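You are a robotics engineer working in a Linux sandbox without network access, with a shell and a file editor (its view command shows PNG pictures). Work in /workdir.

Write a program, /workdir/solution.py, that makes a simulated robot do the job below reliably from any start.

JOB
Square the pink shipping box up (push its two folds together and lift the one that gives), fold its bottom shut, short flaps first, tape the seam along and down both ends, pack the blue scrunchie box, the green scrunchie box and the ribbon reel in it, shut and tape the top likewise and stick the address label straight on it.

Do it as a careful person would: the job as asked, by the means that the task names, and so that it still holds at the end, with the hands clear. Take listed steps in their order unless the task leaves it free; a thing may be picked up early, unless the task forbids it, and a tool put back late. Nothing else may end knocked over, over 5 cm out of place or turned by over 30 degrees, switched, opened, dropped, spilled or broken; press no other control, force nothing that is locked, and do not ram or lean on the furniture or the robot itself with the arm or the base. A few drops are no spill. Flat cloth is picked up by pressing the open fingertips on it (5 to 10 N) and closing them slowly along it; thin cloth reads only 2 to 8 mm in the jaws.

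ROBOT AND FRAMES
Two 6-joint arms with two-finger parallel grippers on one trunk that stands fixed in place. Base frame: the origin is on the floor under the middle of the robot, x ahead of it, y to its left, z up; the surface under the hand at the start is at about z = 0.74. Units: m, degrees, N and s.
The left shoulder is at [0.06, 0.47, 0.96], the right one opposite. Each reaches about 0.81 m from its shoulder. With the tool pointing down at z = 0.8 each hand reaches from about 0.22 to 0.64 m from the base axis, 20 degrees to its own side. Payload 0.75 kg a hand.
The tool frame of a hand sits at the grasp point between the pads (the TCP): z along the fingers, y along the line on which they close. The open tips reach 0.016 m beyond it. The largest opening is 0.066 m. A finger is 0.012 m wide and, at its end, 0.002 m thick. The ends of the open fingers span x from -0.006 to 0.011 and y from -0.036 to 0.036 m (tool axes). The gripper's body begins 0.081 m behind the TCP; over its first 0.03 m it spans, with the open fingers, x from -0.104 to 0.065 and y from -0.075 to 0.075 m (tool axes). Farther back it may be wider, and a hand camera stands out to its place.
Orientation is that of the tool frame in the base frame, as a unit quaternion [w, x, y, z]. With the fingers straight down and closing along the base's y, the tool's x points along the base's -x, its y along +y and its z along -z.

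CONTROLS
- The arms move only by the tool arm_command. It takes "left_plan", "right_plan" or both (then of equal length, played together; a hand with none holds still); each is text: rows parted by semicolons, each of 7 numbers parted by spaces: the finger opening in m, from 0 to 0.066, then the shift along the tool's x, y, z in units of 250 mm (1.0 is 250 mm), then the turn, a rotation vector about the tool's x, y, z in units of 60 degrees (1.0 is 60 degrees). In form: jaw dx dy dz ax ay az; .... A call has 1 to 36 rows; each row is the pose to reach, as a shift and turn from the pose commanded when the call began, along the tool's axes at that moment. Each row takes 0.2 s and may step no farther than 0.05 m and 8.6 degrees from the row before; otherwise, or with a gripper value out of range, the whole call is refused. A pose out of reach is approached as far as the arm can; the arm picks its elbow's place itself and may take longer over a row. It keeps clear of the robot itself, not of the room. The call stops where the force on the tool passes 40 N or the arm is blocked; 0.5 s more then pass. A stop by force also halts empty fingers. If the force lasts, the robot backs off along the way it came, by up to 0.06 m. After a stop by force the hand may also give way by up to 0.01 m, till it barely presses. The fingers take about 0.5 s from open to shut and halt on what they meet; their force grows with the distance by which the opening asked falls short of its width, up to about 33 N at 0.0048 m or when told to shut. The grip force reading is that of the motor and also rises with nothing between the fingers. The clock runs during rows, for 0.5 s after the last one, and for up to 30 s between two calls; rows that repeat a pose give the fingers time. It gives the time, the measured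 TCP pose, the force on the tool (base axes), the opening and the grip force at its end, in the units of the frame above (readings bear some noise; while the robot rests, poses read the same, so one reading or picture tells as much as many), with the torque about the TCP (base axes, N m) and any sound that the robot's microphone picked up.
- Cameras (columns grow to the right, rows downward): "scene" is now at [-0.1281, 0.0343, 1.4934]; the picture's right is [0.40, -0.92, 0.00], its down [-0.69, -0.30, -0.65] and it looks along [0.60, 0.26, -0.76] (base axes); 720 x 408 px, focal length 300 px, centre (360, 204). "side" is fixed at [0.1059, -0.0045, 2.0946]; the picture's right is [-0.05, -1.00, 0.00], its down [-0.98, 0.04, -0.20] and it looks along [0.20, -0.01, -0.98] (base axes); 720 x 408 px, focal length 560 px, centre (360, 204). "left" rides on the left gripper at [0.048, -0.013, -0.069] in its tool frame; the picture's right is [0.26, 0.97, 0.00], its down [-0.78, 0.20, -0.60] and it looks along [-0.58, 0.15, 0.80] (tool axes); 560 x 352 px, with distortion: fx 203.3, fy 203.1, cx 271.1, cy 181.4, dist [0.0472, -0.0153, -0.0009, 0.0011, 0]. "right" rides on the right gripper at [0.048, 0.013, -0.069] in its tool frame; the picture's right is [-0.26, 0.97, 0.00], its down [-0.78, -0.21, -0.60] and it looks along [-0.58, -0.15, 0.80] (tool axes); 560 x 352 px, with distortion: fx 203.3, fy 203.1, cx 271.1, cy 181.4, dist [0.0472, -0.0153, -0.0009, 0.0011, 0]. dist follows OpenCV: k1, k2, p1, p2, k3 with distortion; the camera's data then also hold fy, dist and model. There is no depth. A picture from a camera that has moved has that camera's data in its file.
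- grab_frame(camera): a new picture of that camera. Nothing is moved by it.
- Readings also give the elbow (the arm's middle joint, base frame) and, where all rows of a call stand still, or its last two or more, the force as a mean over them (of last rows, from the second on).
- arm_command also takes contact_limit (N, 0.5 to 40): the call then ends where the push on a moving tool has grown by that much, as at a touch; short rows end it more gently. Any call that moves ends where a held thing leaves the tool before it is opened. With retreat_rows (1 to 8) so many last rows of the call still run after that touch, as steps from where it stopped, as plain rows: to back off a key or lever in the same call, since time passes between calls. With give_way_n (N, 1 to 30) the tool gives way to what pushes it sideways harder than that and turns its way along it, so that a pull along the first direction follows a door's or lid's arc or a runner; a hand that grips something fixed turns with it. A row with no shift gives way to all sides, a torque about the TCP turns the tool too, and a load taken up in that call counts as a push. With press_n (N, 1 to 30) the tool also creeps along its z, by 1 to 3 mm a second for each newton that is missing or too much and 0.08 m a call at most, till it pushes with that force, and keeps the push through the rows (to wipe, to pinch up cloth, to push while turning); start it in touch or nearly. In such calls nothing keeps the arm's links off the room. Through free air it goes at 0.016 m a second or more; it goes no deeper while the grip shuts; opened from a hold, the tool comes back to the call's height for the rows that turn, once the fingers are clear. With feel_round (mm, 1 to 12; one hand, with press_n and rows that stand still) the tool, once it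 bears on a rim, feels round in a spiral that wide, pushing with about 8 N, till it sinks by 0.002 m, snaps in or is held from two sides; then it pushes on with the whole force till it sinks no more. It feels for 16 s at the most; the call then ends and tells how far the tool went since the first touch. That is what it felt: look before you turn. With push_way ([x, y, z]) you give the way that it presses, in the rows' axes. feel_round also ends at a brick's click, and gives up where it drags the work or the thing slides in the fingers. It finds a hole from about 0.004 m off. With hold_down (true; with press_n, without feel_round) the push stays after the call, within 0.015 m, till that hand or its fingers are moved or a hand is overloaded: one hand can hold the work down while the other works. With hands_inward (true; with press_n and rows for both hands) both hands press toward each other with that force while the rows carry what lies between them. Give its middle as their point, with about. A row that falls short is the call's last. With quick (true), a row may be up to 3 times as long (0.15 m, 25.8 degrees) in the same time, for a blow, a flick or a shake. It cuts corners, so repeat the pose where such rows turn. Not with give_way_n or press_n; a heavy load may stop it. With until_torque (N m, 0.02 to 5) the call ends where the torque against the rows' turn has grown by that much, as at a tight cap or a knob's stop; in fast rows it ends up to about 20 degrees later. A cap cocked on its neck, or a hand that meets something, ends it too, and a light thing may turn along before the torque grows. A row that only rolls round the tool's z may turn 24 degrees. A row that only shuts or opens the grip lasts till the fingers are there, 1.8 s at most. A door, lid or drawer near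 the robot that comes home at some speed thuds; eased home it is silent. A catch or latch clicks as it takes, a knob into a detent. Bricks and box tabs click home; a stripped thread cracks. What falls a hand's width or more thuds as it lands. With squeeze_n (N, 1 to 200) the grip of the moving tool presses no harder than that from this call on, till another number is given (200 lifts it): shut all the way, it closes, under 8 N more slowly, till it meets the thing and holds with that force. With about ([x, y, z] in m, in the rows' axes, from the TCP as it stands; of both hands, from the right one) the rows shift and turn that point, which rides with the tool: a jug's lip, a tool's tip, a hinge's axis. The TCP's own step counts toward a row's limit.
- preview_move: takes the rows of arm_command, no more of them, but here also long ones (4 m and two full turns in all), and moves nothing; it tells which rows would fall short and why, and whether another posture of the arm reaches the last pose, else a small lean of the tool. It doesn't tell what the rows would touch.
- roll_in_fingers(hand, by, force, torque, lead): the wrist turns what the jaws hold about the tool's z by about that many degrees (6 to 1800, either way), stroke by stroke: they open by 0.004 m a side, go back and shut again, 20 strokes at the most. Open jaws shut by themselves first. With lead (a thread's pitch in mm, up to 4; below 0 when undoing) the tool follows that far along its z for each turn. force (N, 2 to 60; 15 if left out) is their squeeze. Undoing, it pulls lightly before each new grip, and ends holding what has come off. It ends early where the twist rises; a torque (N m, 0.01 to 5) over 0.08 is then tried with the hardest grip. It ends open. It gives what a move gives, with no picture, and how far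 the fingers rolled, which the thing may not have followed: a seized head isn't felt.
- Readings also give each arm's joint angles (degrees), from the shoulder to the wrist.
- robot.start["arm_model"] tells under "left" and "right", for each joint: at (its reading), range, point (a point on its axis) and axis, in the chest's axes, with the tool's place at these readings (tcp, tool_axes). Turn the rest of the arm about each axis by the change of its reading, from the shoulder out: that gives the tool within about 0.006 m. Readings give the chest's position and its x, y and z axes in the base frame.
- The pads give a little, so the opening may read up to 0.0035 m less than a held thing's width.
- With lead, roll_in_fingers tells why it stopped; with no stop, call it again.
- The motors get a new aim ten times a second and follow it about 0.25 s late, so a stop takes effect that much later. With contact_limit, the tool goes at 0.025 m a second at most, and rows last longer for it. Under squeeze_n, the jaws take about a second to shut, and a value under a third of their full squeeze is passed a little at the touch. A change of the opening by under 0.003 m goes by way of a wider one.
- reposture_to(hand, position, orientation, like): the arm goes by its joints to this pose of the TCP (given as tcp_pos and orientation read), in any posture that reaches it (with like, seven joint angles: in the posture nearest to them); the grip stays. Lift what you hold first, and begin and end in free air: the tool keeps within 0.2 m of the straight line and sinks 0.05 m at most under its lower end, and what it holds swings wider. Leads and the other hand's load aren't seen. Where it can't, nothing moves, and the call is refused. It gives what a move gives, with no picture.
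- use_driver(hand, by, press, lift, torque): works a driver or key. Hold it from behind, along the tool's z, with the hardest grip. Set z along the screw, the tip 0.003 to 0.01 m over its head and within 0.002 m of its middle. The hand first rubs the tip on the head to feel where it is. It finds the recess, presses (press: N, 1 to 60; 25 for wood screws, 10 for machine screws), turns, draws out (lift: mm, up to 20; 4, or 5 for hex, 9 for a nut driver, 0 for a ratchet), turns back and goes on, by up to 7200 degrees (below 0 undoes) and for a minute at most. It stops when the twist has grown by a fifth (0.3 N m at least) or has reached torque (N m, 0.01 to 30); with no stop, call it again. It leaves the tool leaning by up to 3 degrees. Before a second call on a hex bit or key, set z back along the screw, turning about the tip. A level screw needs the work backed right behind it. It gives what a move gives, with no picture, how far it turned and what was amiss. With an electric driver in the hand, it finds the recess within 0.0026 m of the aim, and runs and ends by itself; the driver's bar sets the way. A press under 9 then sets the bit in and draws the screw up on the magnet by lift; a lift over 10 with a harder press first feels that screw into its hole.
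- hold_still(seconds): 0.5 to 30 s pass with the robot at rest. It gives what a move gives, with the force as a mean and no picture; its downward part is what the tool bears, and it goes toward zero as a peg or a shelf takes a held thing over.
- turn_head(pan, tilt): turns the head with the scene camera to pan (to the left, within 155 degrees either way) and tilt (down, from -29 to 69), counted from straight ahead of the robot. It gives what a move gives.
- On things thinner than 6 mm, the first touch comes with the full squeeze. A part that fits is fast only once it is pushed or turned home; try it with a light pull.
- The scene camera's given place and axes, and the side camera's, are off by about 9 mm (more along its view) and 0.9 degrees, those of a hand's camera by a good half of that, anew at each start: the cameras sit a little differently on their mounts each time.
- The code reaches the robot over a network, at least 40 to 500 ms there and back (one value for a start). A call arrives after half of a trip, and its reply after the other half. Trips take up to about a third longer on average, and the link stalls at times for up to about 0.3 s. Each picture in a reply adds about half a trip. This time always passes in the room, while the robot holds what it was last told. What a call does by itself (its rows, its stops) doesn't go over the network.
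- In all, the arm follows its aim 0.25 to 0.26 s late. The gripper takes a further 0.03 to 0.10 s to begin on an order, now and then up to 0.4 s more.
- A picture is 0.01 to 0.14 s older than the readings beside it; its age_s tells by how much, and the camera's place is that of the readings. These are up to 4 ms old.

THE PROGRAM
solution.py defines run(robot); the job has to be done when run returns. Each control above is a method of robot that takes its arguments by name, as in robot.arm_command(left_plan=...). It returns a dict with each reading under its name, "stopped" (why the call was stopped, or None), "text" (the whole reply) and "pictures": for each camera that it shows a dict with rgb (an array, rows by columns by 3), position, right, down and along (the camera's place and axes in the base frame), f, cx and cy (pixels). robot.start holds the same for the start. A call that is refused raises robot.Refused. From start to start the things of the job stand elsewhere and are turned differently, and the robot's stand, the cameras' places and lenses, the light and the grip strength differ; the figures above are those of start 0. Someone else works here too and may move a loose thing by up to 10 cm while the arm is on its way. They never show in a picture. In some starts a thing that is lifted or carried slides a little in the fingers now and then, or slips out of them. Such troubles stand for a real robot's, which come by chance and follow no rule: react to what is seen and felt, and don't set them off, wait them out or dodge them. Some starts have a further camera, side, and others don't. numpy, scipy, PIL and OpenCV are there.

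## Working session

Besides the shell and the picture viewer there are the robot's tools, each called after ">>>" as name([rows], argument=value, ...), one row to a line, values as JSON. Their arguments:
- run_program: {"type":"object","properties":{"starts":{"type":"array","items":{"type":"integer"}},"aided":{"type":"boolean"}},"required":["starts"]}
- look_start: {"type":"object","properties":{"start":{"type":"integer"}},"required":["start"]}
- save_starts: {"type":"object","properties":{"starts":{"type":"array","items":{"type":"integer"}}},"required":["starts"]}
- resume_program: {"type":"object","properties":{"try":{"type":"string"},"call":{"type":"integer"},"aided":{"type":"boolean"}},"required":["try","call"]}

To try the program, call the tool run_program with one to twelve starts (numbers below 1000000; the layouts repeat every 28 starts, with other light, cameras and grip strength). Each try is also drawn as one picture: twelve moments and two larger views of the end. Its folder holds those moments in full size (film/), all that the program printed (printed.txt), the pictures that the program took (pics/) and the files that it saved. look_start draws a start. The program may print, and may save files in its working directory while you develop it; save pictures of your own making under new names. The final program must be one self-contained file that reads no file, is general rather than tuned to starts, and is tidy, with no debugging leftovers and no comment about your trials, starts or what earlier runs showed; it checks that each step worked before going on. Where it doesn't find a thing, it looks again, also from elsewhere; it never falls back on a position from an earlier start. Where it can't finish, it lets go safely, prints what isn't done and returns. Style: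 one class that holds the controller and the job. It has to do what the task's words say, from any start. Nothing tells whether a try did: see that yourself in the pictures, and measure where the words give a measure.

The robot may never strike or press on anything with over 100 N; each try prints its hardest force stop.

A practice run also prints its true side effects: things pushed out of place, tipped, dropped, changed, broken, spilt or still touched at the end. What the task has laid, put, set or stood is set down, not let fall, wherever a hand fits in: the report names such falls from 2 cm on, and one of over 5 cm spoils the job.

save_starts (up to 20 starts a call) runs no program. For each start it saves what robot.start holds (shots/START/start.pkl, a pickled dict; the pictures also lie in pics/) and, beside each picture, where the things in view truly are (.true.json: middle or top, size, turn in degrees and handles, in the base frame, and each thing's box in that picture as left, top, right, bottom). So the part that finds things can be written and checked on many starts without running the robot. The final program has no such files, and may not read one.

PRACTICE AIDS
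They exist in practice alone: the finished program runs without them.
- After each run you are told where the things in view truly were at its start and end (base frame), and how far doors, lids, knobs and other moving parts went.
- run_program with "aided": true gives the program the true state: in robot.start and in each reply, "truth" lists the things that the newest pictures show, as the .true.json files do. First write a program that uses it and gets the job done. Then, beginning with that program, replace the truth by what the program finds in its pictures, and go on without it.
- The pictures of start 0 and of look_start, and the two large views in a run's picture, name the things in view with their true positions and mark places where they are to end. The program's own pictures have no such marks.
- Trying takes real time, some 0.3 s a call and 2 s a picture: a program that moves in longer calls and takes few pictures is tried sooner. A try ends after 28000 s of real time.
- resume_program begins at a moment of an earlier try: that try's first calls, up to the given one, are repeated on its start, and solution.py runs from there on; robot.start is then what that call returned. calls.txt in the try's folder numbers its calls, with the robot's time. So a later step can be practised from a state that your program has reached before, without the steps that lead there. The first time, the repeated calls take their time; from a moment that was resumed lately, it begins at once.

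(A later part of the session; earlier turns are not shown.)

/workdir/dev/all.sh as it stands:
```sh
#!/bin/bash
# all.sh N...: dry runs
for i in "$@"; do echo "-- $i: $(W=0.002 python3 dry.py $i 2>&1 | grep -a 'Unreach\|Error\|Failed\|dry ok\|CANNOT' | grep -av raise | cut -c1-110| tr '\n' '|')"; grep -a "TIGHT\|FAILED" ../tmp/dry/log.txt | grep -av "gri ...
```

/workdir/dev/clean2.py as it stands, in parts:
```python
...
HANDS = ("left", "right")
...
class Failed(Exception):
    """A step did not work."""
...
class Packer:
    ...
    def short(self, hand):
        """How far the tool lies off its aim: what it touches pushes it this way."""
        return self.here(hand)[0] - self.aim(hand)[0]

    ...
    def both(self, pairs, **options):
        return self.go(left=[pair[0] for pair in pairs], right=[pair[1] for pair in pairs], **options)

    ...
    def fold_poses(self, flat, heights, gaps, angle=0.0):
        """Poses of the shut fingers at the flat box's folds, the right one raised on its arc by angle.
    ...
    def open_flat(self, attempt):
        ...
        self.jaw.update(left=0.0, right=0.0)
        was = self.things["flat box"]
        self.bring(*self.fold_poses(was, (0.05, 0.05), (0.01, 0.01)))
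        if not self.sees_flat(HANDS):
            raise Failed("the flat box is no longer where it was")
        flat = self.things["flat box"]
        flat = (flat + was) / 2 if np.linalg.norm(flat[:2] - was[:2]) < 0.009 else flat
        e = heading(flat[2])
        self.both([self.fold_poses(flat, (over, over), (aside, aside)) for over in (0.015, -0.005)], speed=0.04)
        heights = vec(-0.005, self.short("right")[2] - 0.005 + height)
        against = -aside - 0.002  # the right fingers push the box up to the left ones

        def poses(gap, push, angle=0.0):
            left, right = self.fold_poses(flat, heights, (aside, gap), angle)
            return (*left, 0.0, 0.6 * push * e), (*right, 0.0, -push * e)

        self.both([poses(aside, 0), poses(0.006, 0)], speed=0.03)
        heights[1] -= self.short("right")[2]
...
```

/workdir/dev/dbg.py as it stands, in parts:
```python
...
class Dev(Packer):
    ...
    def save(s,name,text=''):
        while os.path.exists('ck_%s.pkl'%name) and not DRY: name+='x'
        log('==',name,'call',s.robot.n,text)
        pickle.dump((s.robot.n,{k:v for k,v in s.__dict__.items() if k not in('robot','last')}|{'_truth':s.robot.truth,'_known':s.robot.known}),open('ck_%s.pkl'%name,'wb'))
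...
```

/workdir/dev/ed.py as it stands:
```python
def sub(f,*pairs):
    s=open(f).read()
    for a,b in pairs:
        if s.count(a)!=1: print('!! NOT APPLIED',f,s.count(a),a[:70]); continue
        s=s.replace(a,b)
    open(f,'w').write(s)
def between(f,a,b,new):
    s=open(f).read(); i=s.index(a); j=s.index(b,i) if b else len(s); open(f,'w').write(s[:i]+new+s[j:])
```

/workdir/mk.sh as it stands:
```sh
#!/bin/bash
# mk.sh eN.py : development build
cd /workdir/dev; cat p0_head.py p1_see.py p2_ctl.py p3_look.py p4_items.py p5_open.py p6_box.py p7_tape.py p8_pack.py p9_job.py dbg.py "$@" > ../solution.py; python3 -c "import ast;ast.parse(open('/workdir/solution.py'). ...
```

View /workdir/tmp/a.png

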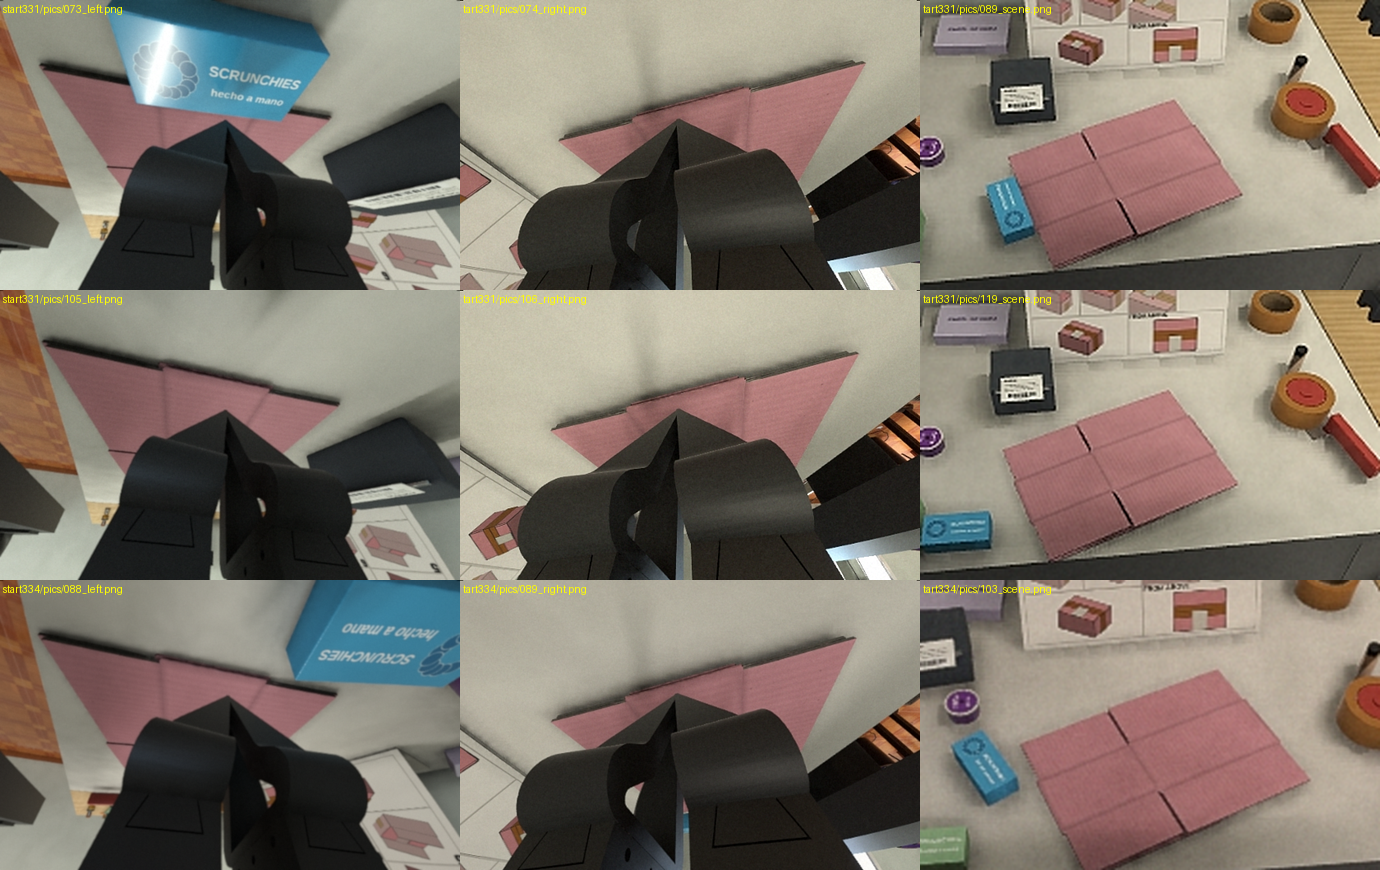

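View /workdir/runs/098_start336/film.png

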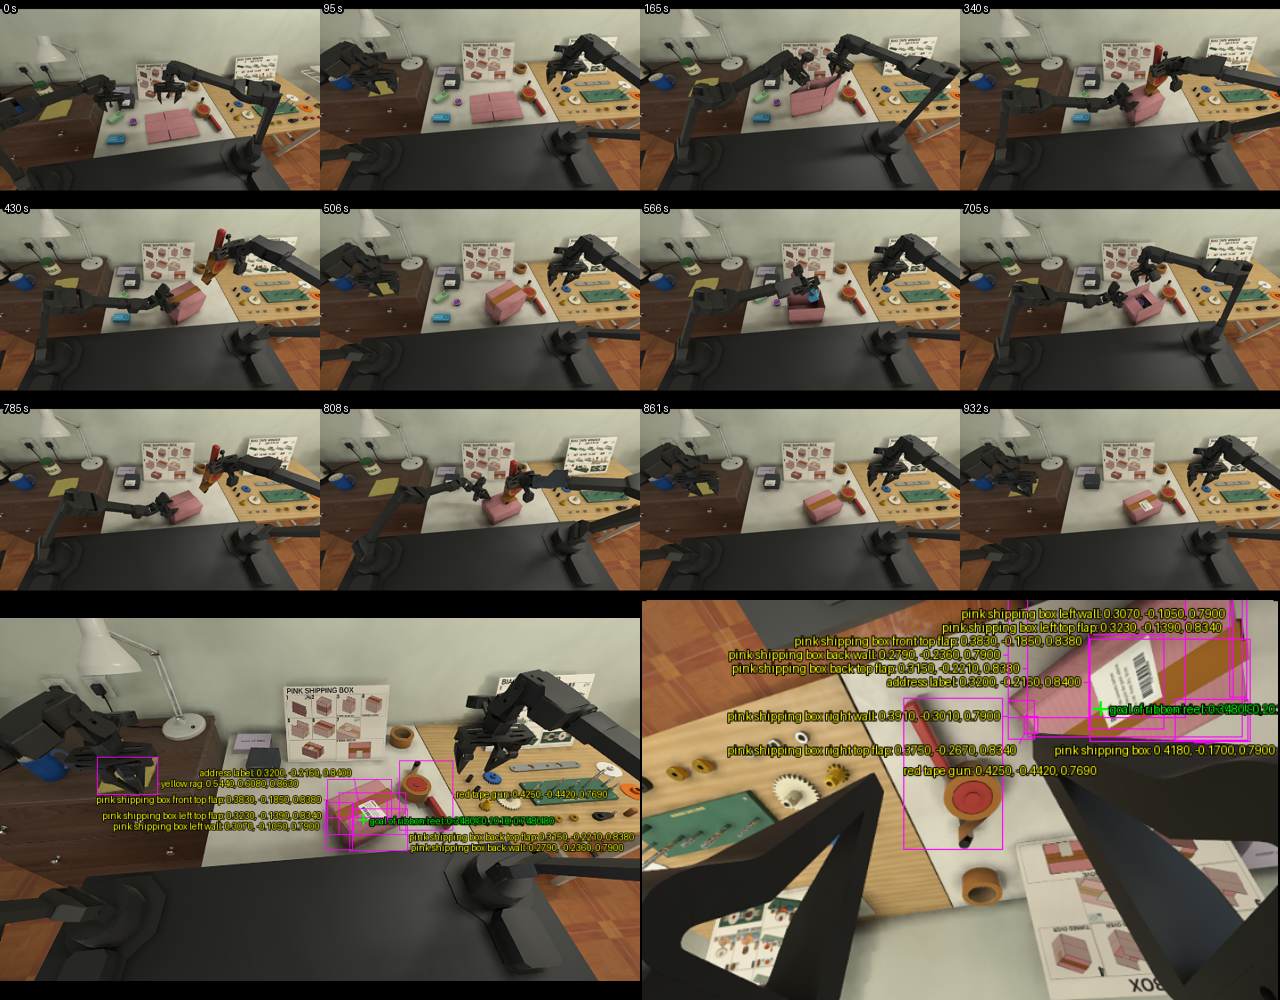

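```bash
cd /workdir; python3 - <<'E'
from PIL import Image, ImageDraw
fs=['331/pics/050_scene','331/pics/053_left','331/pics/066_left','331/pics/069_left','334/pics/051_scene','334/pics/055_right','334/pics/069_left','334/pics/081_left','334/pics/084_left']
W,H=460,290
out=Image.new('RGB',(3*W,3*H))
for k,f in enumerate(fs):
    im=Image.open('/workdir/runs/098_start'+f+'.png').convert('RGB')
    if 'scene' in f: im=im.crop((190,100,510,301))
    im=im.resize((W,H),Image.LANCZOS); ImageDraw.Draw(im).text((3,3),f,fill='yellow'); out.paste(im,(k%3*W,k//3*H))
out.save('/workdir/tmp/a.png')
E
cat dev/p4_items.py dev/p9_job.py; sed -n 1,110p dev/p3_look.py
```

```text
    # ------------------------------------------------------------------ the things to pack

    def item_grip(self, name, place, side, hold, tilt):
        """Pose of a hand that holds an item across, leans over toward the bearing side and tilts across that."""
        m, (lean, off) = heading(side), hold
        R = turned(tilt * m) @ tool(-cos(lean) * UP - sin(lean) * m, x=m)
        tip = vec(*place[:2], 0.753) if name == "reel" else vec(*place[:2], 0.76 - 0.00025 * abs(tilt)) - off * m
        return tip - R @ TIP, R

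    def item_grips(self, hand, name, place, holds, least=0.004):
        """The grips (side, hold, tilt) with which a hand can take an item at a place, each after its merit, best first."""
        found = []
        for side, hold in product(range(0, 360, 20) if name == "reel" else (place[2], place[2] + 180), holds):
            for tilt in (0, -7, 7) if name == "reel" else (0, -7, 7, -15, 15):
                p, R = self.item_grip(name, place, side, hold, tilt)
                room = self.fits(hand, [(p, R), (p + 0.06 * UP, R)], jaw=0.06, ignore=(name, "table"), stretch=0.585)
                if room > least:
                    cost = 2e-5 * abs(self.posture(hand, p, R)[5]) + 1e-3 * HOLDS.index(hold) + 3e-4 * abs(tilt)
                    cost += 0.01 * sum(np.linalg.norm(p - q) < 0.015 and np.linalg.norm(turn_of(R.T @ S)) < 6 for q, S in self.missed)
                    found.append((min(room, 0.02) - cost, (side, hold, tilt)))
                if room > 0.012 or room == -1 and not tilt and name == "reel":
                    break
        return sorted(found, reverse=True)

    def packing_grips(self, name, place, least=0.004):
        """The grips with which the left hand can take an item when its turn comes to be packed."""
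        walls = self.walls
        self.walls = {other: blocks for other, blocks in walls.items() if other not in ("flat box", *ITEMS[:ITEMS.index(name)])}
        if not self.upright:
            self.walls["box"] = [(*PACKING_PLACE, 2 * END + 0.006, SHORT + 0.013, 0.916)]
        grips = self.item_grips("left", name, place, [PACKING], least)
        self.walls = walls
        return grips

    def in_the_way(self, name):
        """Whether an item lies where the box is worked on, or where it cannot be taken for packing."""
        return beside_work(item_rim(name, self.things[name])) < -0.005 or not self.packing_grips(name, self.things[name])

    def free_spots(self, name, low):
        """Free places for an item, at least low beside the work; those that leave most room for others come first."""
        near, left = self.edges
        spots, yaws = [], [0] if name == "reel" else (0, 90, 45, 135)
        for spot in product(np.arange(near + 0.032, 0.5, 0.011), np.arange(left - 0.036, low, -0.011), yaws):
            rim = item_rim(name, vec(*spot))
            if rim[:, 0].min() > near + 0.004 and rim[:, 1].max() < left - 0.008 and beside_work(rim) > low:
                gap = min(gap_to(wall, rim).min() for other, walls in self.walls.items() if other not in (name, "table") for wall in walls)
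                if gap > 0.009:
                    spots.append((rim[:, 0].max() - 0.6 * min(rim[:, 1].min(), low + 0.12) - 0.5 * min(gap, 0.04), *spot))
        return [vec(*spot[1:]) for spot in sorted(spots)]

    def landings(self, name, hand, hold, low):
        """Places where a hand can set an item down and the left one take it again: the worth, the place and the grip."""
        for spot in self.free_spots(name, low if hand == "left" else -0.11):
            ends = self.item_grips(hand, name, spot, [hold])
            later = ends and (self.packing_grips(name, spot) if hand == "left" else self.item_grips("left", name, spot, HOLDS[:3]))
            if later:
                yield min(ends[0][0], later[0][0], 0.006) - 1e-4 * abs(later[0][1][2]), spot, ends[0][1]

    def plan_removal(self, name, low):
        """A hand, a grip, and a free place with the grip there, which leaves room for the other items.
        The right hand only brings an item to where the left one can take it."""
        was = self.things[name]
        others = [other for other in ITEMS if other != name and other in self.things]
        waiting = [other for other in others if self.in_the_way(other)]
        del self.walls[name]
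        wanted = [[item_rim(other, spot) for _, spot, _ in islice(self.landings(other, "left", PACKING, low), 24)] for other in waiting]
        options = []
        for least, hand in product((0.002, -0.005), HANDS):
            for merit, grip in self.item_grips(hand, name, was, HOLDS, least)[:3]:
                for worth, spot, end_grip in self.landings(name, hand, grip[1], low):
                    self.put_on_map(name, spot)
                    if not any(self.in_the_way(other) for other in others if other not in waiting):
                        choice = [sum(gap_to(self.walls[name][0], rim).min() > 0.011 for rim in rims) for rims in wanted if rims]
                        crowding = sum(0.02 / (1 + count)**2 for count in choice) if hand == "left" else 0
                        options.append((min(merit, 0.006) + worth - crowding, -len(options), (hand, grip, spot, end_grip)))
                    del self.walls[name]
                    if options and options[-1][0] > min(merit, 0.006) + 0.005:
                        break
                if options and max(options)[0] > 0.011:
                    break
            if options or hand == "left" and least > 0 and self.item_grips(hand, name, was, HOLDS, least):
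                break
        self.put_on_map(name, was)
        return max(options)[2] if options else None

    def take_item(self, hand, name, grip):
        """Takes an item and lifts it a little."""
        seen = self.things[name]
        p, R = self.item_grip(name, seen, *grip)
        self.jaw[hand] = OPEN
        over, upright = self.item_grip(name, seen, grip[0], (0, 0), 0)
        self.inspect(hand, name, [(p + 0.06 * UP, R), (p + 0.02 * UP - 0.07 * R[:, 2], R), (p + 0.12 * UP, R),
                                  (over + 0.1 * UP + 0.04 * heading(grip[0]), upright)])
        if np.linalg.norm(self.things[name][:2] - seen[:2]) > 0.015:
            raise Failed(f"the {name} has been moved")
        side = grip[0] + (0 if name == "reel" else wrap(self.things[name][2] - grip[0], 180))
        p, R = self.item_grip(name, self.things[name], side, *grip[1:])
        self.move(hand, p + 0.03 * UP, R, speed=0.08)
        self.learn(hand)
        down = self.go(**{hand: [(p + 0.009 * UP,), (None,), (None, None, 0.059), (p,)]}, speed=0.04)
        if not down or self.short(hand)[2] > 0.008 or not self.clasp(hand, 0.028, 0.058):
            self.missed.append((p, R))
            self.go(**{hand: [(None, None, OPEN)] * 2 + [(p + 0.06 * UP,)]})
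            raise Failed(f"the fingers missed the {name}")
        level = self.item_grip(name, self.things[name], side, grip[1], 0)
        body = brick(*footprint(name, self.things[name])[0][:5], 0.034)
        self.carried[hand] = 0.04, TIP, (body - level[0]) @ level[1]
        del self.things[name], self.walls[name]
        self.carry(hand, name, 0.02, [(p + 0.05 * UP,)], speed=0.08)

    def set_down(self, hand, name, spot, grip):
        p, R = self.item_grip(name, spot, *grip)
        p = p + 0.0006 * abs(grip[2]) * UP
        self.bring(**{hand: (p + 0.05 * UP, R)})
        self.carry(hand, name, 0.02, [(p + 0.012 * UP,), (p + 0.0005 * UP,)], speed=0.05)
        self.grip(hand, 0.061)
        self.carried[hand] = None
        self.shift(hand, 0.06 * UP, speed=0.1)
        self.put_on_map(name, spot)

    @contextmanager
    def holding(self, hand, name, grip):
        """Takes an item, and puts it back where the work with it fails."""
        was = self.things[name]
        try:
            self.take_item(hand, name, grip)
            yield
        except Failed:
            if self.carried[hand] and self.width(hand) > 0.02:
                self.set_down(hand, name, was, grip)
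            raise

    def remove(self, name, hand, grip, spot, end_grip):
        if hand == "right":
            self.park("left")
        with self.holding(hand, name, grip):
            self.set_down(hand, name, spot, end_grip)
        if hand == "right":
            self.park(hand)

    def clear_table(self):
        """Moves the things to pack out of the way, to where the left hand can take them later; if need be, also others."""
        moved = set()
        for _ in range(7):
            names = sorted(set(ITEMS) - moved, key=lambda name: (name == "reel", -self.things[name][1]))
            waiting = [name for name in names if self.in_the_way(name)]
            tries = [*product(waiting, [0]), *product([name for name in names if name not in waiting], [0]), *product(waiting, [-0.02])]
            plans = ((name, self.plan_removal(name, low)) for name, low in tries if waiting)
            name, plan = next(((name, plan) for name, plan in plans if plan), (None, None))
            if not plan:
                return
            self.remove(name, *plan)
            if plan[0] == "left":
                moved.add(name)

    # ------------------------------------------------------------------ the job

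    def persist(self, step, hands=HANDS, tries=4):
        """Runs a step; where it fails, backs the hands off and tries again."""
        for attempt in range(tries):
            try:
                return step(attempt)
            except Failed as trouble:
                print(f"Try {attempt + 1}: {trouble}.")
                self.withdraw(*hands)
                if attempt == tries - 1 or isinstance(trouble, Spoilt):
                    raise

    def steps(self):
        return [("measuring the table", self.calibrate), ("opening the box", self.open_flat), ("standing it up", self.stand_up),
                ("squaring it", self.square), ("shutting its bottom", self.shut), ("taping its bottom", self.tape),
                ("turning it over", self.turn_over), *((f"packing the {name}", partial(self.pack, name)) for name in ITEMS),
                ("shutting its top", self.shut), ("taping its top", self.tape), ("labelling it", self.stick_label)]

    def work(self):
        self.last = self.robot.turn_head(pan=-5, tilt=52)
        self.park(*HANDS)
        steps = self.steps()
        for done, (_, step) in enumerate(steps):
            try:
                self.persist(step)
            except (Failed, self.robot.Refused) as trouble:
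                print(f"Stopped, as {trouble}. Not done: {', '.join(name for name, _ in steps[done:])}.")
                return
        print("The box is packed, taped and labelled.")
    # ------------------------------------------------------------------ looking

    def look(self, camera):
        picture = self.robot.grab_frame(camera=camera)["pictures"][camera]
        view = View(camera, picture, None if camera == "scene" else self.read_joints(camera))
        view.correct(self.error[camera])
        if camera not in self.grey:
            self.grey[camera] = np.median(view.table_grey(), axis=0)
        view.grey = self.grey[camera]
        return view

    def put_on_map(self, name, place):
        self.things[name], self.walls[name] = place, footprint(name, place)
        for x, y, yaw, length, width, _ in self.walls[name] if name in (*ITEMS, "flat box") else ():
            corners = brick(x, y, yaw, length, width, 0)
            self.leaflet = max(self.leaflet, corners[corners[:, 1] < -0.02, 0].max(initial=0) + 0.005)

    def find(self, name, view):
        """Searches a view for a thing, and notes its place."""
        layers, region, yaws, least, parts = THINGS[name]
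        guess, score = view.search(layers, region, yaws)
        if score >= least:
            reaches = (4, 3, 2) if view.name == "scene" else (12, 6, 3, 2)
            self.put_on_map(name, fit([(view, *part) for part in parts], guess, (0.008, 0.008, 6), reaches)[0])
        return score >= least

    def confirm(self, name, view, least=0.18):
        """Measures a thing from near by, where it was last seen or wherever the view shows it.
        Of a scrunchie box the two sides will do."""
        allowed = 0.0105 if name in ITEMS[:2] else 0.0028
        for attempt in range(2):
            place, doubt, agree = fit([(view, *part) for part in THINGS[name][4]], self.things[name], (0.01, 0.01, 6), (16, 8, 4, 2))
            if agree.mean() > least and np.linalg.norm(doubt[:2]) < allowed and (name == "reel" or doubt[2] < 2):
                self.put_on_map(name, place)
                return True
            if attempt or not self.find(name, view):
                return False

    def inspect(self, hand, name, poses):
        """Measures a thing with the hand's camera from the first of these poses that shows it well."""
        poses = [pose for pose in poses if self.fits(hand, [pose], stretch=0.59) > 0] or poses[:1]
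        for pose in poses:
            self.bring(**{hand: pose})
            if self.confirm(name, self.look(hand), 0.18 if pose is poses[-1] else 0.27):
                return
        raise Failed(f"the {name} is no longer where it was")

    def survey(self, *names, hands=HANDS):
        """Finds things with the scene camera; for what that misses, the hands' cameras look from above."""
        view = self.look("scene")
        missing = [name for name in names if not self.find(name, view)]
        if missing:
            self.park(*hands)
            view = self.look("scene")
            missing = [name for name in missing if not self.find(name, view)]
        for hand, x, y in (("left", 0.28, 0.2), ("left", 0.42, 0.1), ("right", 0.28, -0.15), ("right", 0.42, -0.4)):
            if missing and hand in hands:
                self.bring(**{hand: (vec(x, y, 1.04), tool(-UP, x=vec(-1, 0, 0)))})
                near = self.look(hand)
                missing = [name for name in missing if not self.find(name, near)]
                self.park(hand)
        if missing:
            raise Failed("cannot find the " + " and the ".join(missing))
        return view

    def viewpoints(self, hand, target, count):
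        """Postures, as unlike each other as may be, from which the hand's camera sees the flat box."""
        options = []
        for tilt, way, far, roll in product((8, 25, 42, 55), range(0, 360, 30), (0.24, 0.32, 0.4), range(0, 360, 30)):
            along = sin(tilt) * heading(way) - cos(tilt) * UP
            R = tool(along, x=heading(roll)) @ ry(10)
            p = target - far * along - R @ vec(0.048, 0, -0.069)
            q = inverse(hand, p, R)
            if (q is not None and 0.86 < p[2] < 1.12 and abs(q[3]) < 95 and 20 < q[4] < 112 and abs(q[5]) < 150
                    and 28 < q[2] < 130 and p[0] > 0.24 and MIRROR[hand] * p[1] < 0.12 and self.room(hand, p, R) > 0.06):
                options.append(q)
        options = np.array(options)
        chosen = [options[np.argmin(options[:, 5])]]
        while len(chosen) < count:
            apart = np.linalg.norm((options[:, None] - chosen) * (2, 2, 1.5, 1, 1.3, 0.7), axis=2).min(1)
            chosen.append(options[np.argmax(apart)])
        return sorted(chosen, key=lambda q: q[5])

    def calibrate(self, attempt):
        """Works out how far the joints and cameras are off, from pictures of the flat box and the fingertips."""
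        self.jaw.update(dict.fromkeys(HANDS, OPEN))
        self.take_stock()
        views = [self.look("scene")]
        before = self.things["flat box"]
        for hand in HANDS:
            for q in self.viewpoints(hand, vec(*before[:2], TABLE), 7):
                self.travel(**{hand: q})
                views.append(self.look(hand))
            self.park(hand)
            own = [view for view in views if view.name == hand]
            self.grey[hand] = np.median(np.vstack([view.table_grey() for view in own]), axis=0)
            for view in own:
                view.grey = self.grey[hand]
        self.survey("flat box")
        if np.abs((self.things["flat box"] - before) / (0.003, 0.003, 0.8)).max() > 1:
            raise Failed("the flat box was moved while the cameras measured it")
        part = {"left": slice(3, 15), "right": slice(15, 27), "scene": slice(27, 33)}

        def cameras(x):
            for view in views:
                view.correct(x[part[view.name]])

        def tips(view):
            return lambda x: fingertips(*forward(view.name, view.joints + x[part[view.name]][:6]))
```

View /workdir/tmp/a.png

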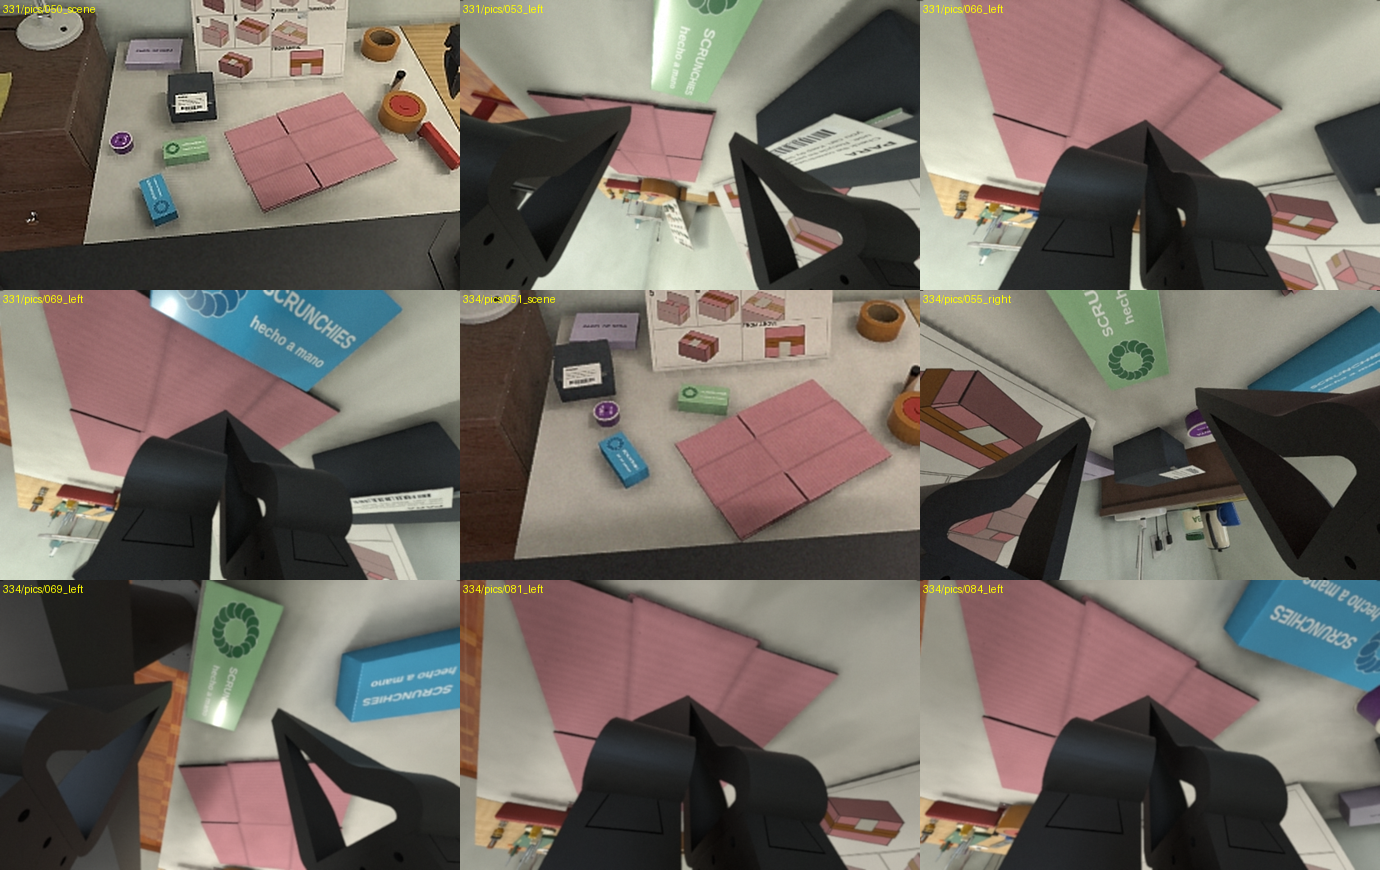

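```bash
cd /workdir/dev; cat > f11.py <<'E'
from ed import sub
sub('p5_open.py',
('''        self.both([self.fold_poses(flat, (over, over), (aside, aside)) for over in (0.015, -0.005)], speed=0.04)
''','''        down = self.both([self.fold_poses(flat, (over, over), (aside, aside)) for over in (0.015, -0.005)], speed=0.04)
        if not down or max(self.short(hand)[2] for hand in HANDS) > 0.018:
            raise Failed("the fingers do not reach the table beside the folds")
'''))
E
python3 f11.py; ../mk.sh e44.py; ./all.sh 0 7; cd /workdir; python3 final.py; diff dev/clean2.py solution.py; cp solution.py dev/clean3.py; python3 -c "import ast;ast.parse(open('solution.py').read())"; grep -n -i "trial\|earlier\|practice\|debug\|open(\|pickle\|start [0-9]" solution.py; sed -n 1,22p solution.py; grep -a "pushed t" runs/09[4-7]*/log.txt | sed 's/.*short //; s/ BOX.*//' | tr '\n' ' '
```

```text
-- 0: dry ok, t 556|
-- 7: dry ok, t 603|
unused {'__init__', '_'}
undefined set()
self.? set()
 unused in dark {'b'}
 unused in calibrate {'attempt'}
 unused in turn_over {'attempt'}
2069 lines, longest 158
1371c1371,1373
<         self.both([self.fold_poses(flat, (over, over), (aside, aside)) for over in (0.015, -0.005)], speed=0.04)
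---
>         down = self.both([self.fold_poses(flat, (over, over), (aside, aside)) for over in (0.015, -0.005)], speed=0.04)
>         if not down or max(self.short(hand)[2] for hand in HANDS) > 0.018:
>             raise Failed("the fingers do not reach the table beside the folds")
1778c1780
<         self.roll((-0.06, top, 13, 0, PUSH), (-END + 0.005, top - 0.001, 20, 0, PUSH), (-END - 0.04, top, 20, 0, PUSH / 2))
---
>         self.roll((-0.06, top, 13, 0, PUSH), (-END + 0.005, top - 0.001, 20, 0, PUSH), (-END - 0.04, max(top, 0.004), 20, 0, PUSH / 2))
1783c1785
<         self.roll((-END - 0.042, 0.008, 30), (-END - 0.034, 0.004, 52), (-END - 0.022, -0.008, 68))
---
>         self.roll((-END - 0.042, 0.008, 30), (-END - 0.034, 0.004, 52), (-END - 0.022, -0.005, 68))
1785c1787
<         wall, high = -END - 0.003, -0.009
---
>         wall, high = -END - 0.003, -0.006
1276:    def room_to_open(self, flat):
1307:            room = np.clip(self.room_to_open(goal), -0.05, 0.02) if crowding > -0.02 else -0.05
1347:            if abs(flat[2] - goal[2]) < 6 and self.room_to_open(flat) > min(0.012, self.room_to_open(goal) - 0.004):
"""Squares, tapes, packs and labels the pink shipping box."""
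import re
from contextlib import contextmanager
from functools import lru_cache, partial
from itertools import islice, product

import cv2
import numpy as np
from scipy.ndimage import map_coordinates
from scipy.spatial.distance import cdist
from scipy.spatial.transform import Rotation

HANDS = ("left", "right")
TABLE = 0.74
UP = np.array([0.0, 0.0, 1.0])
FREE = np.zeros(3)  # no push
OPEN = 0.066
TIP = np.array([0.0035, 0.0, 0.016])  # the fingers' end in the tool frame

# Arms: six joints (waist, shoulder, elbow, forearm roll, wrist pitch, wrist roll), in degrees.
SHOULDER = {"left": np.array([0.06, 0.47, 0.96]), "right": np.array([0.06, -0.47, 0.96])}
MIRROR = {"left": -1, "right": 1}
[1 -1 4] [-2 -3 1] [0 -1 5] [4 -3 2] [3 -5 7] [3 -8 -0] [2 -4 6] [3 -7 -0] [1 -3 4] [-0 -4 -1] [0 -1 5] [4 -2 2] [1 -1 5] [-1 -3 0] [4 -7 8] [3 -10 -1] [0 -8 8] [4 -10 1] [2 -3 6] [3 -5 0] [4 -2 7] [2 -5 1] [3 -3 5] [1 -5 0] [2 0 5] [4 -1 0] [2 -4 7] [2 -6 1] [3 -1 6] [2 -3 1] [1 -1 5] [4 -4 1] 
```

>>> run_program(starts=[347,336,365,367,368,370,372,373,374,378,380,388])

```text
start 347: the program ran to its end; ended at 1191 s after 475 calls; force stops 0; side effects: none; picture: runs/099_start347/film.png
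truly, at the start (base frame, m): pink shipping box middle [0.421, -0.162, 0.742], turned -90.0 degrees; scrunchie box middle [0.285, 0.004, 0.757], turned -149.0 degrees; pink shipping box inside top [0.379, -0.162, 0.818], turned -90.0 degrees; scrunchie box middle [0.295, 0.177, 0.757], turned -127.0 degrees; ribbon reel middle [0.416, 0.067, 0.753], turned 90.0 degrees; address label middle [0.555, 0.15, 0.816], turned -98.0 degrees; pink shipping box left bottom flap middle [0.338, -0.132, 0.748], turned to 0.0 degrees (shut 90.0, open 0.0); pink shipping box left wall middle [0.421, -0.132, 0.748], turned to 2.0 degrees (shut 90.0, open 0.0); pink shipping box front bottom flap middle [0.334, -0.162, 0.742], turned to 0.0 degrees (shut 90.0, open 0.0); pink shipping box back wall middle [0.421, -0.312, 0.751], turned to 178.0 degrees (shut 90.0, open 0.0); pink shipping box back bottom flap middle [0.334, -0.312, 0.751], turned to 0.0 degrees (shut 90.0, open 0.0); pink shipping box left top flap middle [0.503, -0.132, 0.748], turned to 0.0 degrees (shut 90.0, open 0.0); pink shipping box front top flap middle [0.507, -0.163, 0.742], turned to 0.0 degrees (shut 90.0, open 0.0); pink shipping box back top flap middle [0.507, -0.312, 0.751], turned to 0.0 degrees (shut 90.0, open 0.0); shipping box leaflet middle [0.697, -0.204, 0.873], turned -86.0 degrees; label feeder middle [0.608, 0.142, 0.777], turned -98.0 degrees
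truly, at the end (base frame, m): pink shipping box middle [0.415, -0.155, 0.79], turned -65.0 degrees; scrunchie box middle [0.376, -0.223, 0.764], turned 28.0 degrees; pink shipping box inside top [0.345, -0.187, 0.748], turned -65.0 degrees; scrunchie box middle [0.343, -0.154, 0.764], turned 24.0 degrees; ribbon reel middle [0.371, -0.176, 0.794], turned 175.0 degrees; address label middle [0.32, -0.204, 0.84], turned -155.0 degrees; pink shipping box right top flap middle [0.374, -0.252, 0.834], turned to 90.0 degrees (shut 90.0, open 0.0); pink shipping box back top flap middle [0.313, -0.208, 0.838], turned to 90.3 degrees (shut 90.0, open 0.0); pink shipping box right wall middle [0.391, -0.287, 0.79], turned to 87.7 degrees (shut 90.0, open 0.0); pink shipping box back wall middle [0.278, -0.224, 0.79], turned to 92.3 degrees (shut 90.0, open 0.0); red tape gun middle [0.362, -0.496, 0.769], turned 16.0 degrees; pink shipping box front top flap middle [0.38, -0.171, 0.838], turned to 90.3 degrees (shut 90.0, open 0.0); yellow rag middle [0.494, 0.558, 0.863], its own corners [[0.404, 0.63, 0.863], [0.422, 0.473, 0.863], [0.578, 0.488, 0.866], [0.561, 0.644, 0.863]], 100% lying open; pink shipping box left top flap middle [0.319, -0.126, 0.834], turned to 90.0 degrees (shut 90.0, open 0.0); pink shipping box back bottom flap middle [0.313, -0.208, 0.742], turned to 90.0 degrees (shut 90.0, open 0.0); pink shipping box front bottom flap middle [0.38, -0.171, 0.742], turned to 90.0 degrees (shut 90.0, open 0.0)
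truly, parts that move: pink shipping box left bottom flap turns from 90 (shut) to 0 (open) degrees: 0 at the start, -1.3 to 134.7 on the way, 89.7 at the end; pink shipping box left wall turns from 90 (shut) to 0 (open) degrees: 2 at the start, 2 to 135 on the way, 87.7 at the end; pink shipping box front bottom flap turns from 90 (shut) to 0 (open) degrees: 0 at the start, -1.5 to 90.3 on the way, 90 at the end; pink shipping box back wall turns from 90 (shut) to 0 (open) degrees: 178 at the start, 45 to 178 on the way, 92.3 at the end; pink shipping box back bottom flap turns from 90 (shut) to 0 (open) degrees: 0 at the start, -10.4 to 90.3 on the way, 90 at the end; pink shipping box left top flap turns from 90 (shut) to 0 (open) degrees: 0 at the start, -1.4 to 126.6 on the way, 90 at the end; pink shipping box front top flap turns from 90 (shut) to 0 (open) degrees: 0 at the start, -0.2 to 90.3 on the way, 90.3 at the end; pink shipping box back top flap turns from 90 (shut) to 0 (open) degrees: 0 at the start, -2.2 to 90.3 on the way, 90.3 at the end
Try 1: no tape is seen on the left end.
Try 2: no tape is seen on the left end.
Try 1: no tape is seen on the left end.
The box is packed, taped and labelled.

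start 336: the program ran to its end; ended at 788 s after 308 calls; force stops 0; side effects: none; picture: runs/099_start336/film.png
truly, at the start (base frame, m): pink shipping box middle [0.386, -0.09, 0.742], turned -88.0 degrees; scrunchie box middle [0.313, 0.212, 0.757], turned 85.0 degrees; pink shipping box inside top [0.344, -0.091, 0.818], turned -88.0 degrees; scrunchie box middle [0.499, 0.237, 0.757], turned 128.0 degrees; ribbon reel middle [0.44, 0.104, 0.753], turned -57.0 degrees; address label middle [0.59, 0.163, 0.816], turned -96.0 degrees; pink shipping box left bottom flap middle [0.302, -0.063, 0.748], turned to 0.0 degrees (shut 90.0, open 0.0); pink shipping box front bottom flap middle [0.299, -0.093, 0.742], turned to 0.0 degrees (shut 90.0, open 0.0); pink shipping box left wall middle [0.385, -0.06, 0.748], turned to 2.0 degrees (shut 90.0, open 0.0); pink shipping box back bottom flap middle [0.305, -0.243, 0.751], turned to 0.0 degrees (shut 90.0, open 0.0); pink shipping box back wall middle [0.391, -0.239, 0.751], turned to 178.0 degrees (shut 90.0, open 0.0); pink shipping box left top flap middle [0.467, -0.057, 0.748], turned to 0.0 degrees (shut 90.0, open 0.0); label feeder middle [0.643, 0.157, 0.777], turned -96.0 degrees; pink shipping box front top flap middle [0.472, -0.087, 0.742], turned to 0.0 degrees (shut 90.0, open 0.0); pink shipping box back top flap middle [0.477, -0.236, 0.751], turned to 0.0 degrees (shut 90.0, open 0.0); red tape gun middle [0.424, -0.445, 0.769], turned 8.0 degrees
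truly, at the end (base frame, m): pink shipping box middle [0.415, -0.172, 0.79], turned -66.0 degrees; scrunchie box middle [0.379, -0.237, 0.764], turned -158.0 degrees; pink shipping box inside top [0.345, -0.203, 0.748], turned -66.0 degrees; scrunchie box middle [0.355, -0.174, 0.763], turned -157.0 degrees; address label middle [0.315, -0.216, 0.84], turned -155.0 degrees; pink shipping box right top flap middle [0.372, -0.266, 0.834], turned to 89.9 degrees (shut 90.0, open 0.0); pink shipping box back top flap middle [0.309, -0.218, 0.838], turned to 90.3 degrees (shut 90.0, open 0.0); pink shipping box right wall middle [0.387, -0.301, 0.79], turned to 90.3 degrees (shut 90.0, open 0.0); pink shipping box back wall middle [0.274, -0.233, 0.79], turned to 89.7 degrees (shut 90.0, open 0.0); pink shipping box front top flap middle [0.38, -0.188, 0.838], turned to 90.2 degrees (shut 90.0, open 0.0); red tape gun middle [0.428, -0.443, 0.769], turned 8.0 degrees; pink shipping box left top flap middle [0.317, -0.14, 0.834], turned to 89.9 degrees (shut 90.0, open 0.0); pink shipping box back bottom flap middle [0.309, -0.218, 0.742], turned to 90.0 degrees (shut 90.0, open 0.0); pink shipping box front bottom flap middle [0.38, -0.188, 0.742], turned to 90.0 degrees (shut 90.0, open 0.0); pink shipping box left wall middle [0.302, -0.105, 0.79], turned to 90.3 degrees (shut 90.0, open 0.0); small gear middle [0.367, -0.672, 0.762], turned -90.0 degrees
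truly, parts that move: pink shipping box left bottom flap turns from 90 (shut) to 0 (open) degrees: 0 at the start, 0 to 137 on the way, 89.7 at the end; pink shipping box front bottom flap turns from 90 (shut) to 0 (open) degrees: 0 at the start, -0.8 to 90.3 on the way, 90 at the end; pink shipping box left wall turns from 90 (shut) to 0 (open) degrees: 2 at the start, 2 to 135 on the way, 90.3 at the end; pink shipping box back bottom flap turns from 90 (shut) to 0 (open) degrees: 0 at the start, -9.5 to 90.3 on the way, 90 at the end; pink shipping box back wall turns from 90 (shut) to 0 (open) degrees: 178 at the start, 45 to 178 on the way, 89.7 at the end; pink shipping box left top flap turns from 90 (shut) to 0 (open) degrees: 0 at the start, -0.5 to 126 on the way, 89.9 at the end; pink shipping box front top flap turns from 90 (shut) to 0 (open) degrees: 0 at the start, -0.4 to 90.3 on the way, 90.2 at the end; pink shipping box back top flap turns from 90 (shut) to 0 (open) degrees: 0 at the start, -2.1 to 90.3 on the way, 90.3 at the end
The box is packed, taped and labelled.

start 365: the program ran to its end; ended at 736 s after 310 calls; force stops 5, the hardest at 43 N; side effects: none; picture: runs/099_start365/film.png
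truly, at the start (base frame, m): pink shipping box middle [0.355, -0.207, 0.742], turned -100.0 degrees; scrunchie box middle [0.403, 0.029, 0.757], turned 100.0 degrees; pink shipping box inside top [0.314, -0.199, 0.818], turned -100.0 degrees; scrunchie box middle [0.278, 0.009, 0.757], turned 45.0 degrees; ribbon reel middle [0.313, 0.13, 0.753], turned -120.0 degrees; address label middle [0.516, 0.077, 0.816], turned -87.0 degrees; label feeder middle [0.569, 0.08, 0.777], turned -87.0 degrees; pink shipping box left bottom flap middle [0.279, -0.163, 0.748], turned to 0.0 degrees (shut 90.0, open 0.0); pink shipping box left wall middle [0.36, -0.177, 0.748], turned to 2.0 degrees (shut 90.0, open 0.0); pink shipping box back wall middle [0.329, -0.354, 0.751], turned to 178.0 degrees (shut 90.0, open 0.0); pink shipping box back top flap middle [0.414, -0.369, 0.751], turned to 0.0 degrees (shut 90.0, open 0.0); pink shipping box front top flap middle [0.44, -0.222, 0.742], turned to 0.0 degrees (shut 90.0, open 0.0); pink shipping box left top flap middle [0.442, -0.191, 0.748], turned to 0.0 degrees (shut 90.0, open 0.0); pink shipping box back bottom flap middle [0.244, -0.339, 0.751], turned to 0.0 degrees (shut 90.0, open 0.0); pink shipping box front bottom flap middle [0.27, -0.192, 0.742], turned to 0.0 degrees (shut 90.0, open 0.0); shipping box leaflet middle [0.688, -0.253, 0.873], turned -85.0 degrees
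truly, at the end (base frame, m): pink shipping box middle [0.257, -0.074, 0.864], turned -93.0 degrees; scrunchie box middle [0.292, 0.213, 0.757], turned 13.0 degrees; pink shipping box inside top [0.334, -0.078, 0.906], turned -93.0 degrees; scrunchie box middle [0.388, 0.175, 0.757], turned 88.0 degrees; ribbon reel middle [0.313, 0.13, 0.753], turned -120.0 degrees; address label middle [0.516, 0.077, 0.816], turned -87.0 degrees; pink shipping box right wall middle [0.328, -0.182, 0.864], turned to 91.7 degrees (shut 90.0, open 0.0); pink shipping box right bottom flap middle [0.329, -0.144, 0.908], turned to 89.8 degrees (shut 90.0, open 0.0); yellow rag middle [0.493, 0.508, 0.863], its own corners [[0.404, 0.58, 0.863], [0.422, 0.423, 0.863], [0.578, 0.438, 0.866], [0.561, 0.594, 0.863]], 100% lying open; pink shipping box front bottom flap middle [0.295, -0.076, 0.912], turned to 90.1 degrees (shut 90.0, open 0.0); pink shipping box right top flap middle [0.328, -0.181, 0.782], turned to 1.4 degrees (shut 90.0, open 0.0); pink shipping box back bottom flap middle [0.373, -0.075, 0.912], turned to 90.1 degrees (shut 90.0, open 0.0); pink shipping box left wall middle [0.34, 0.031, 0.864], turned to 91.7 degrees (shut 90.0, open 0.0); pink shipping box back wall middle [0.411, -0.078, 0.864], turned to 88.3 degrees (shut 90.0, open 0.0); pink shipping box left bottom flap middle [0.339, -0.007, 0.908], turned to 89.8 degrees (shut 90.0, open 0.0); desk lamp middle [0.651, 0.38, 1.088], turned -90.0 degrees
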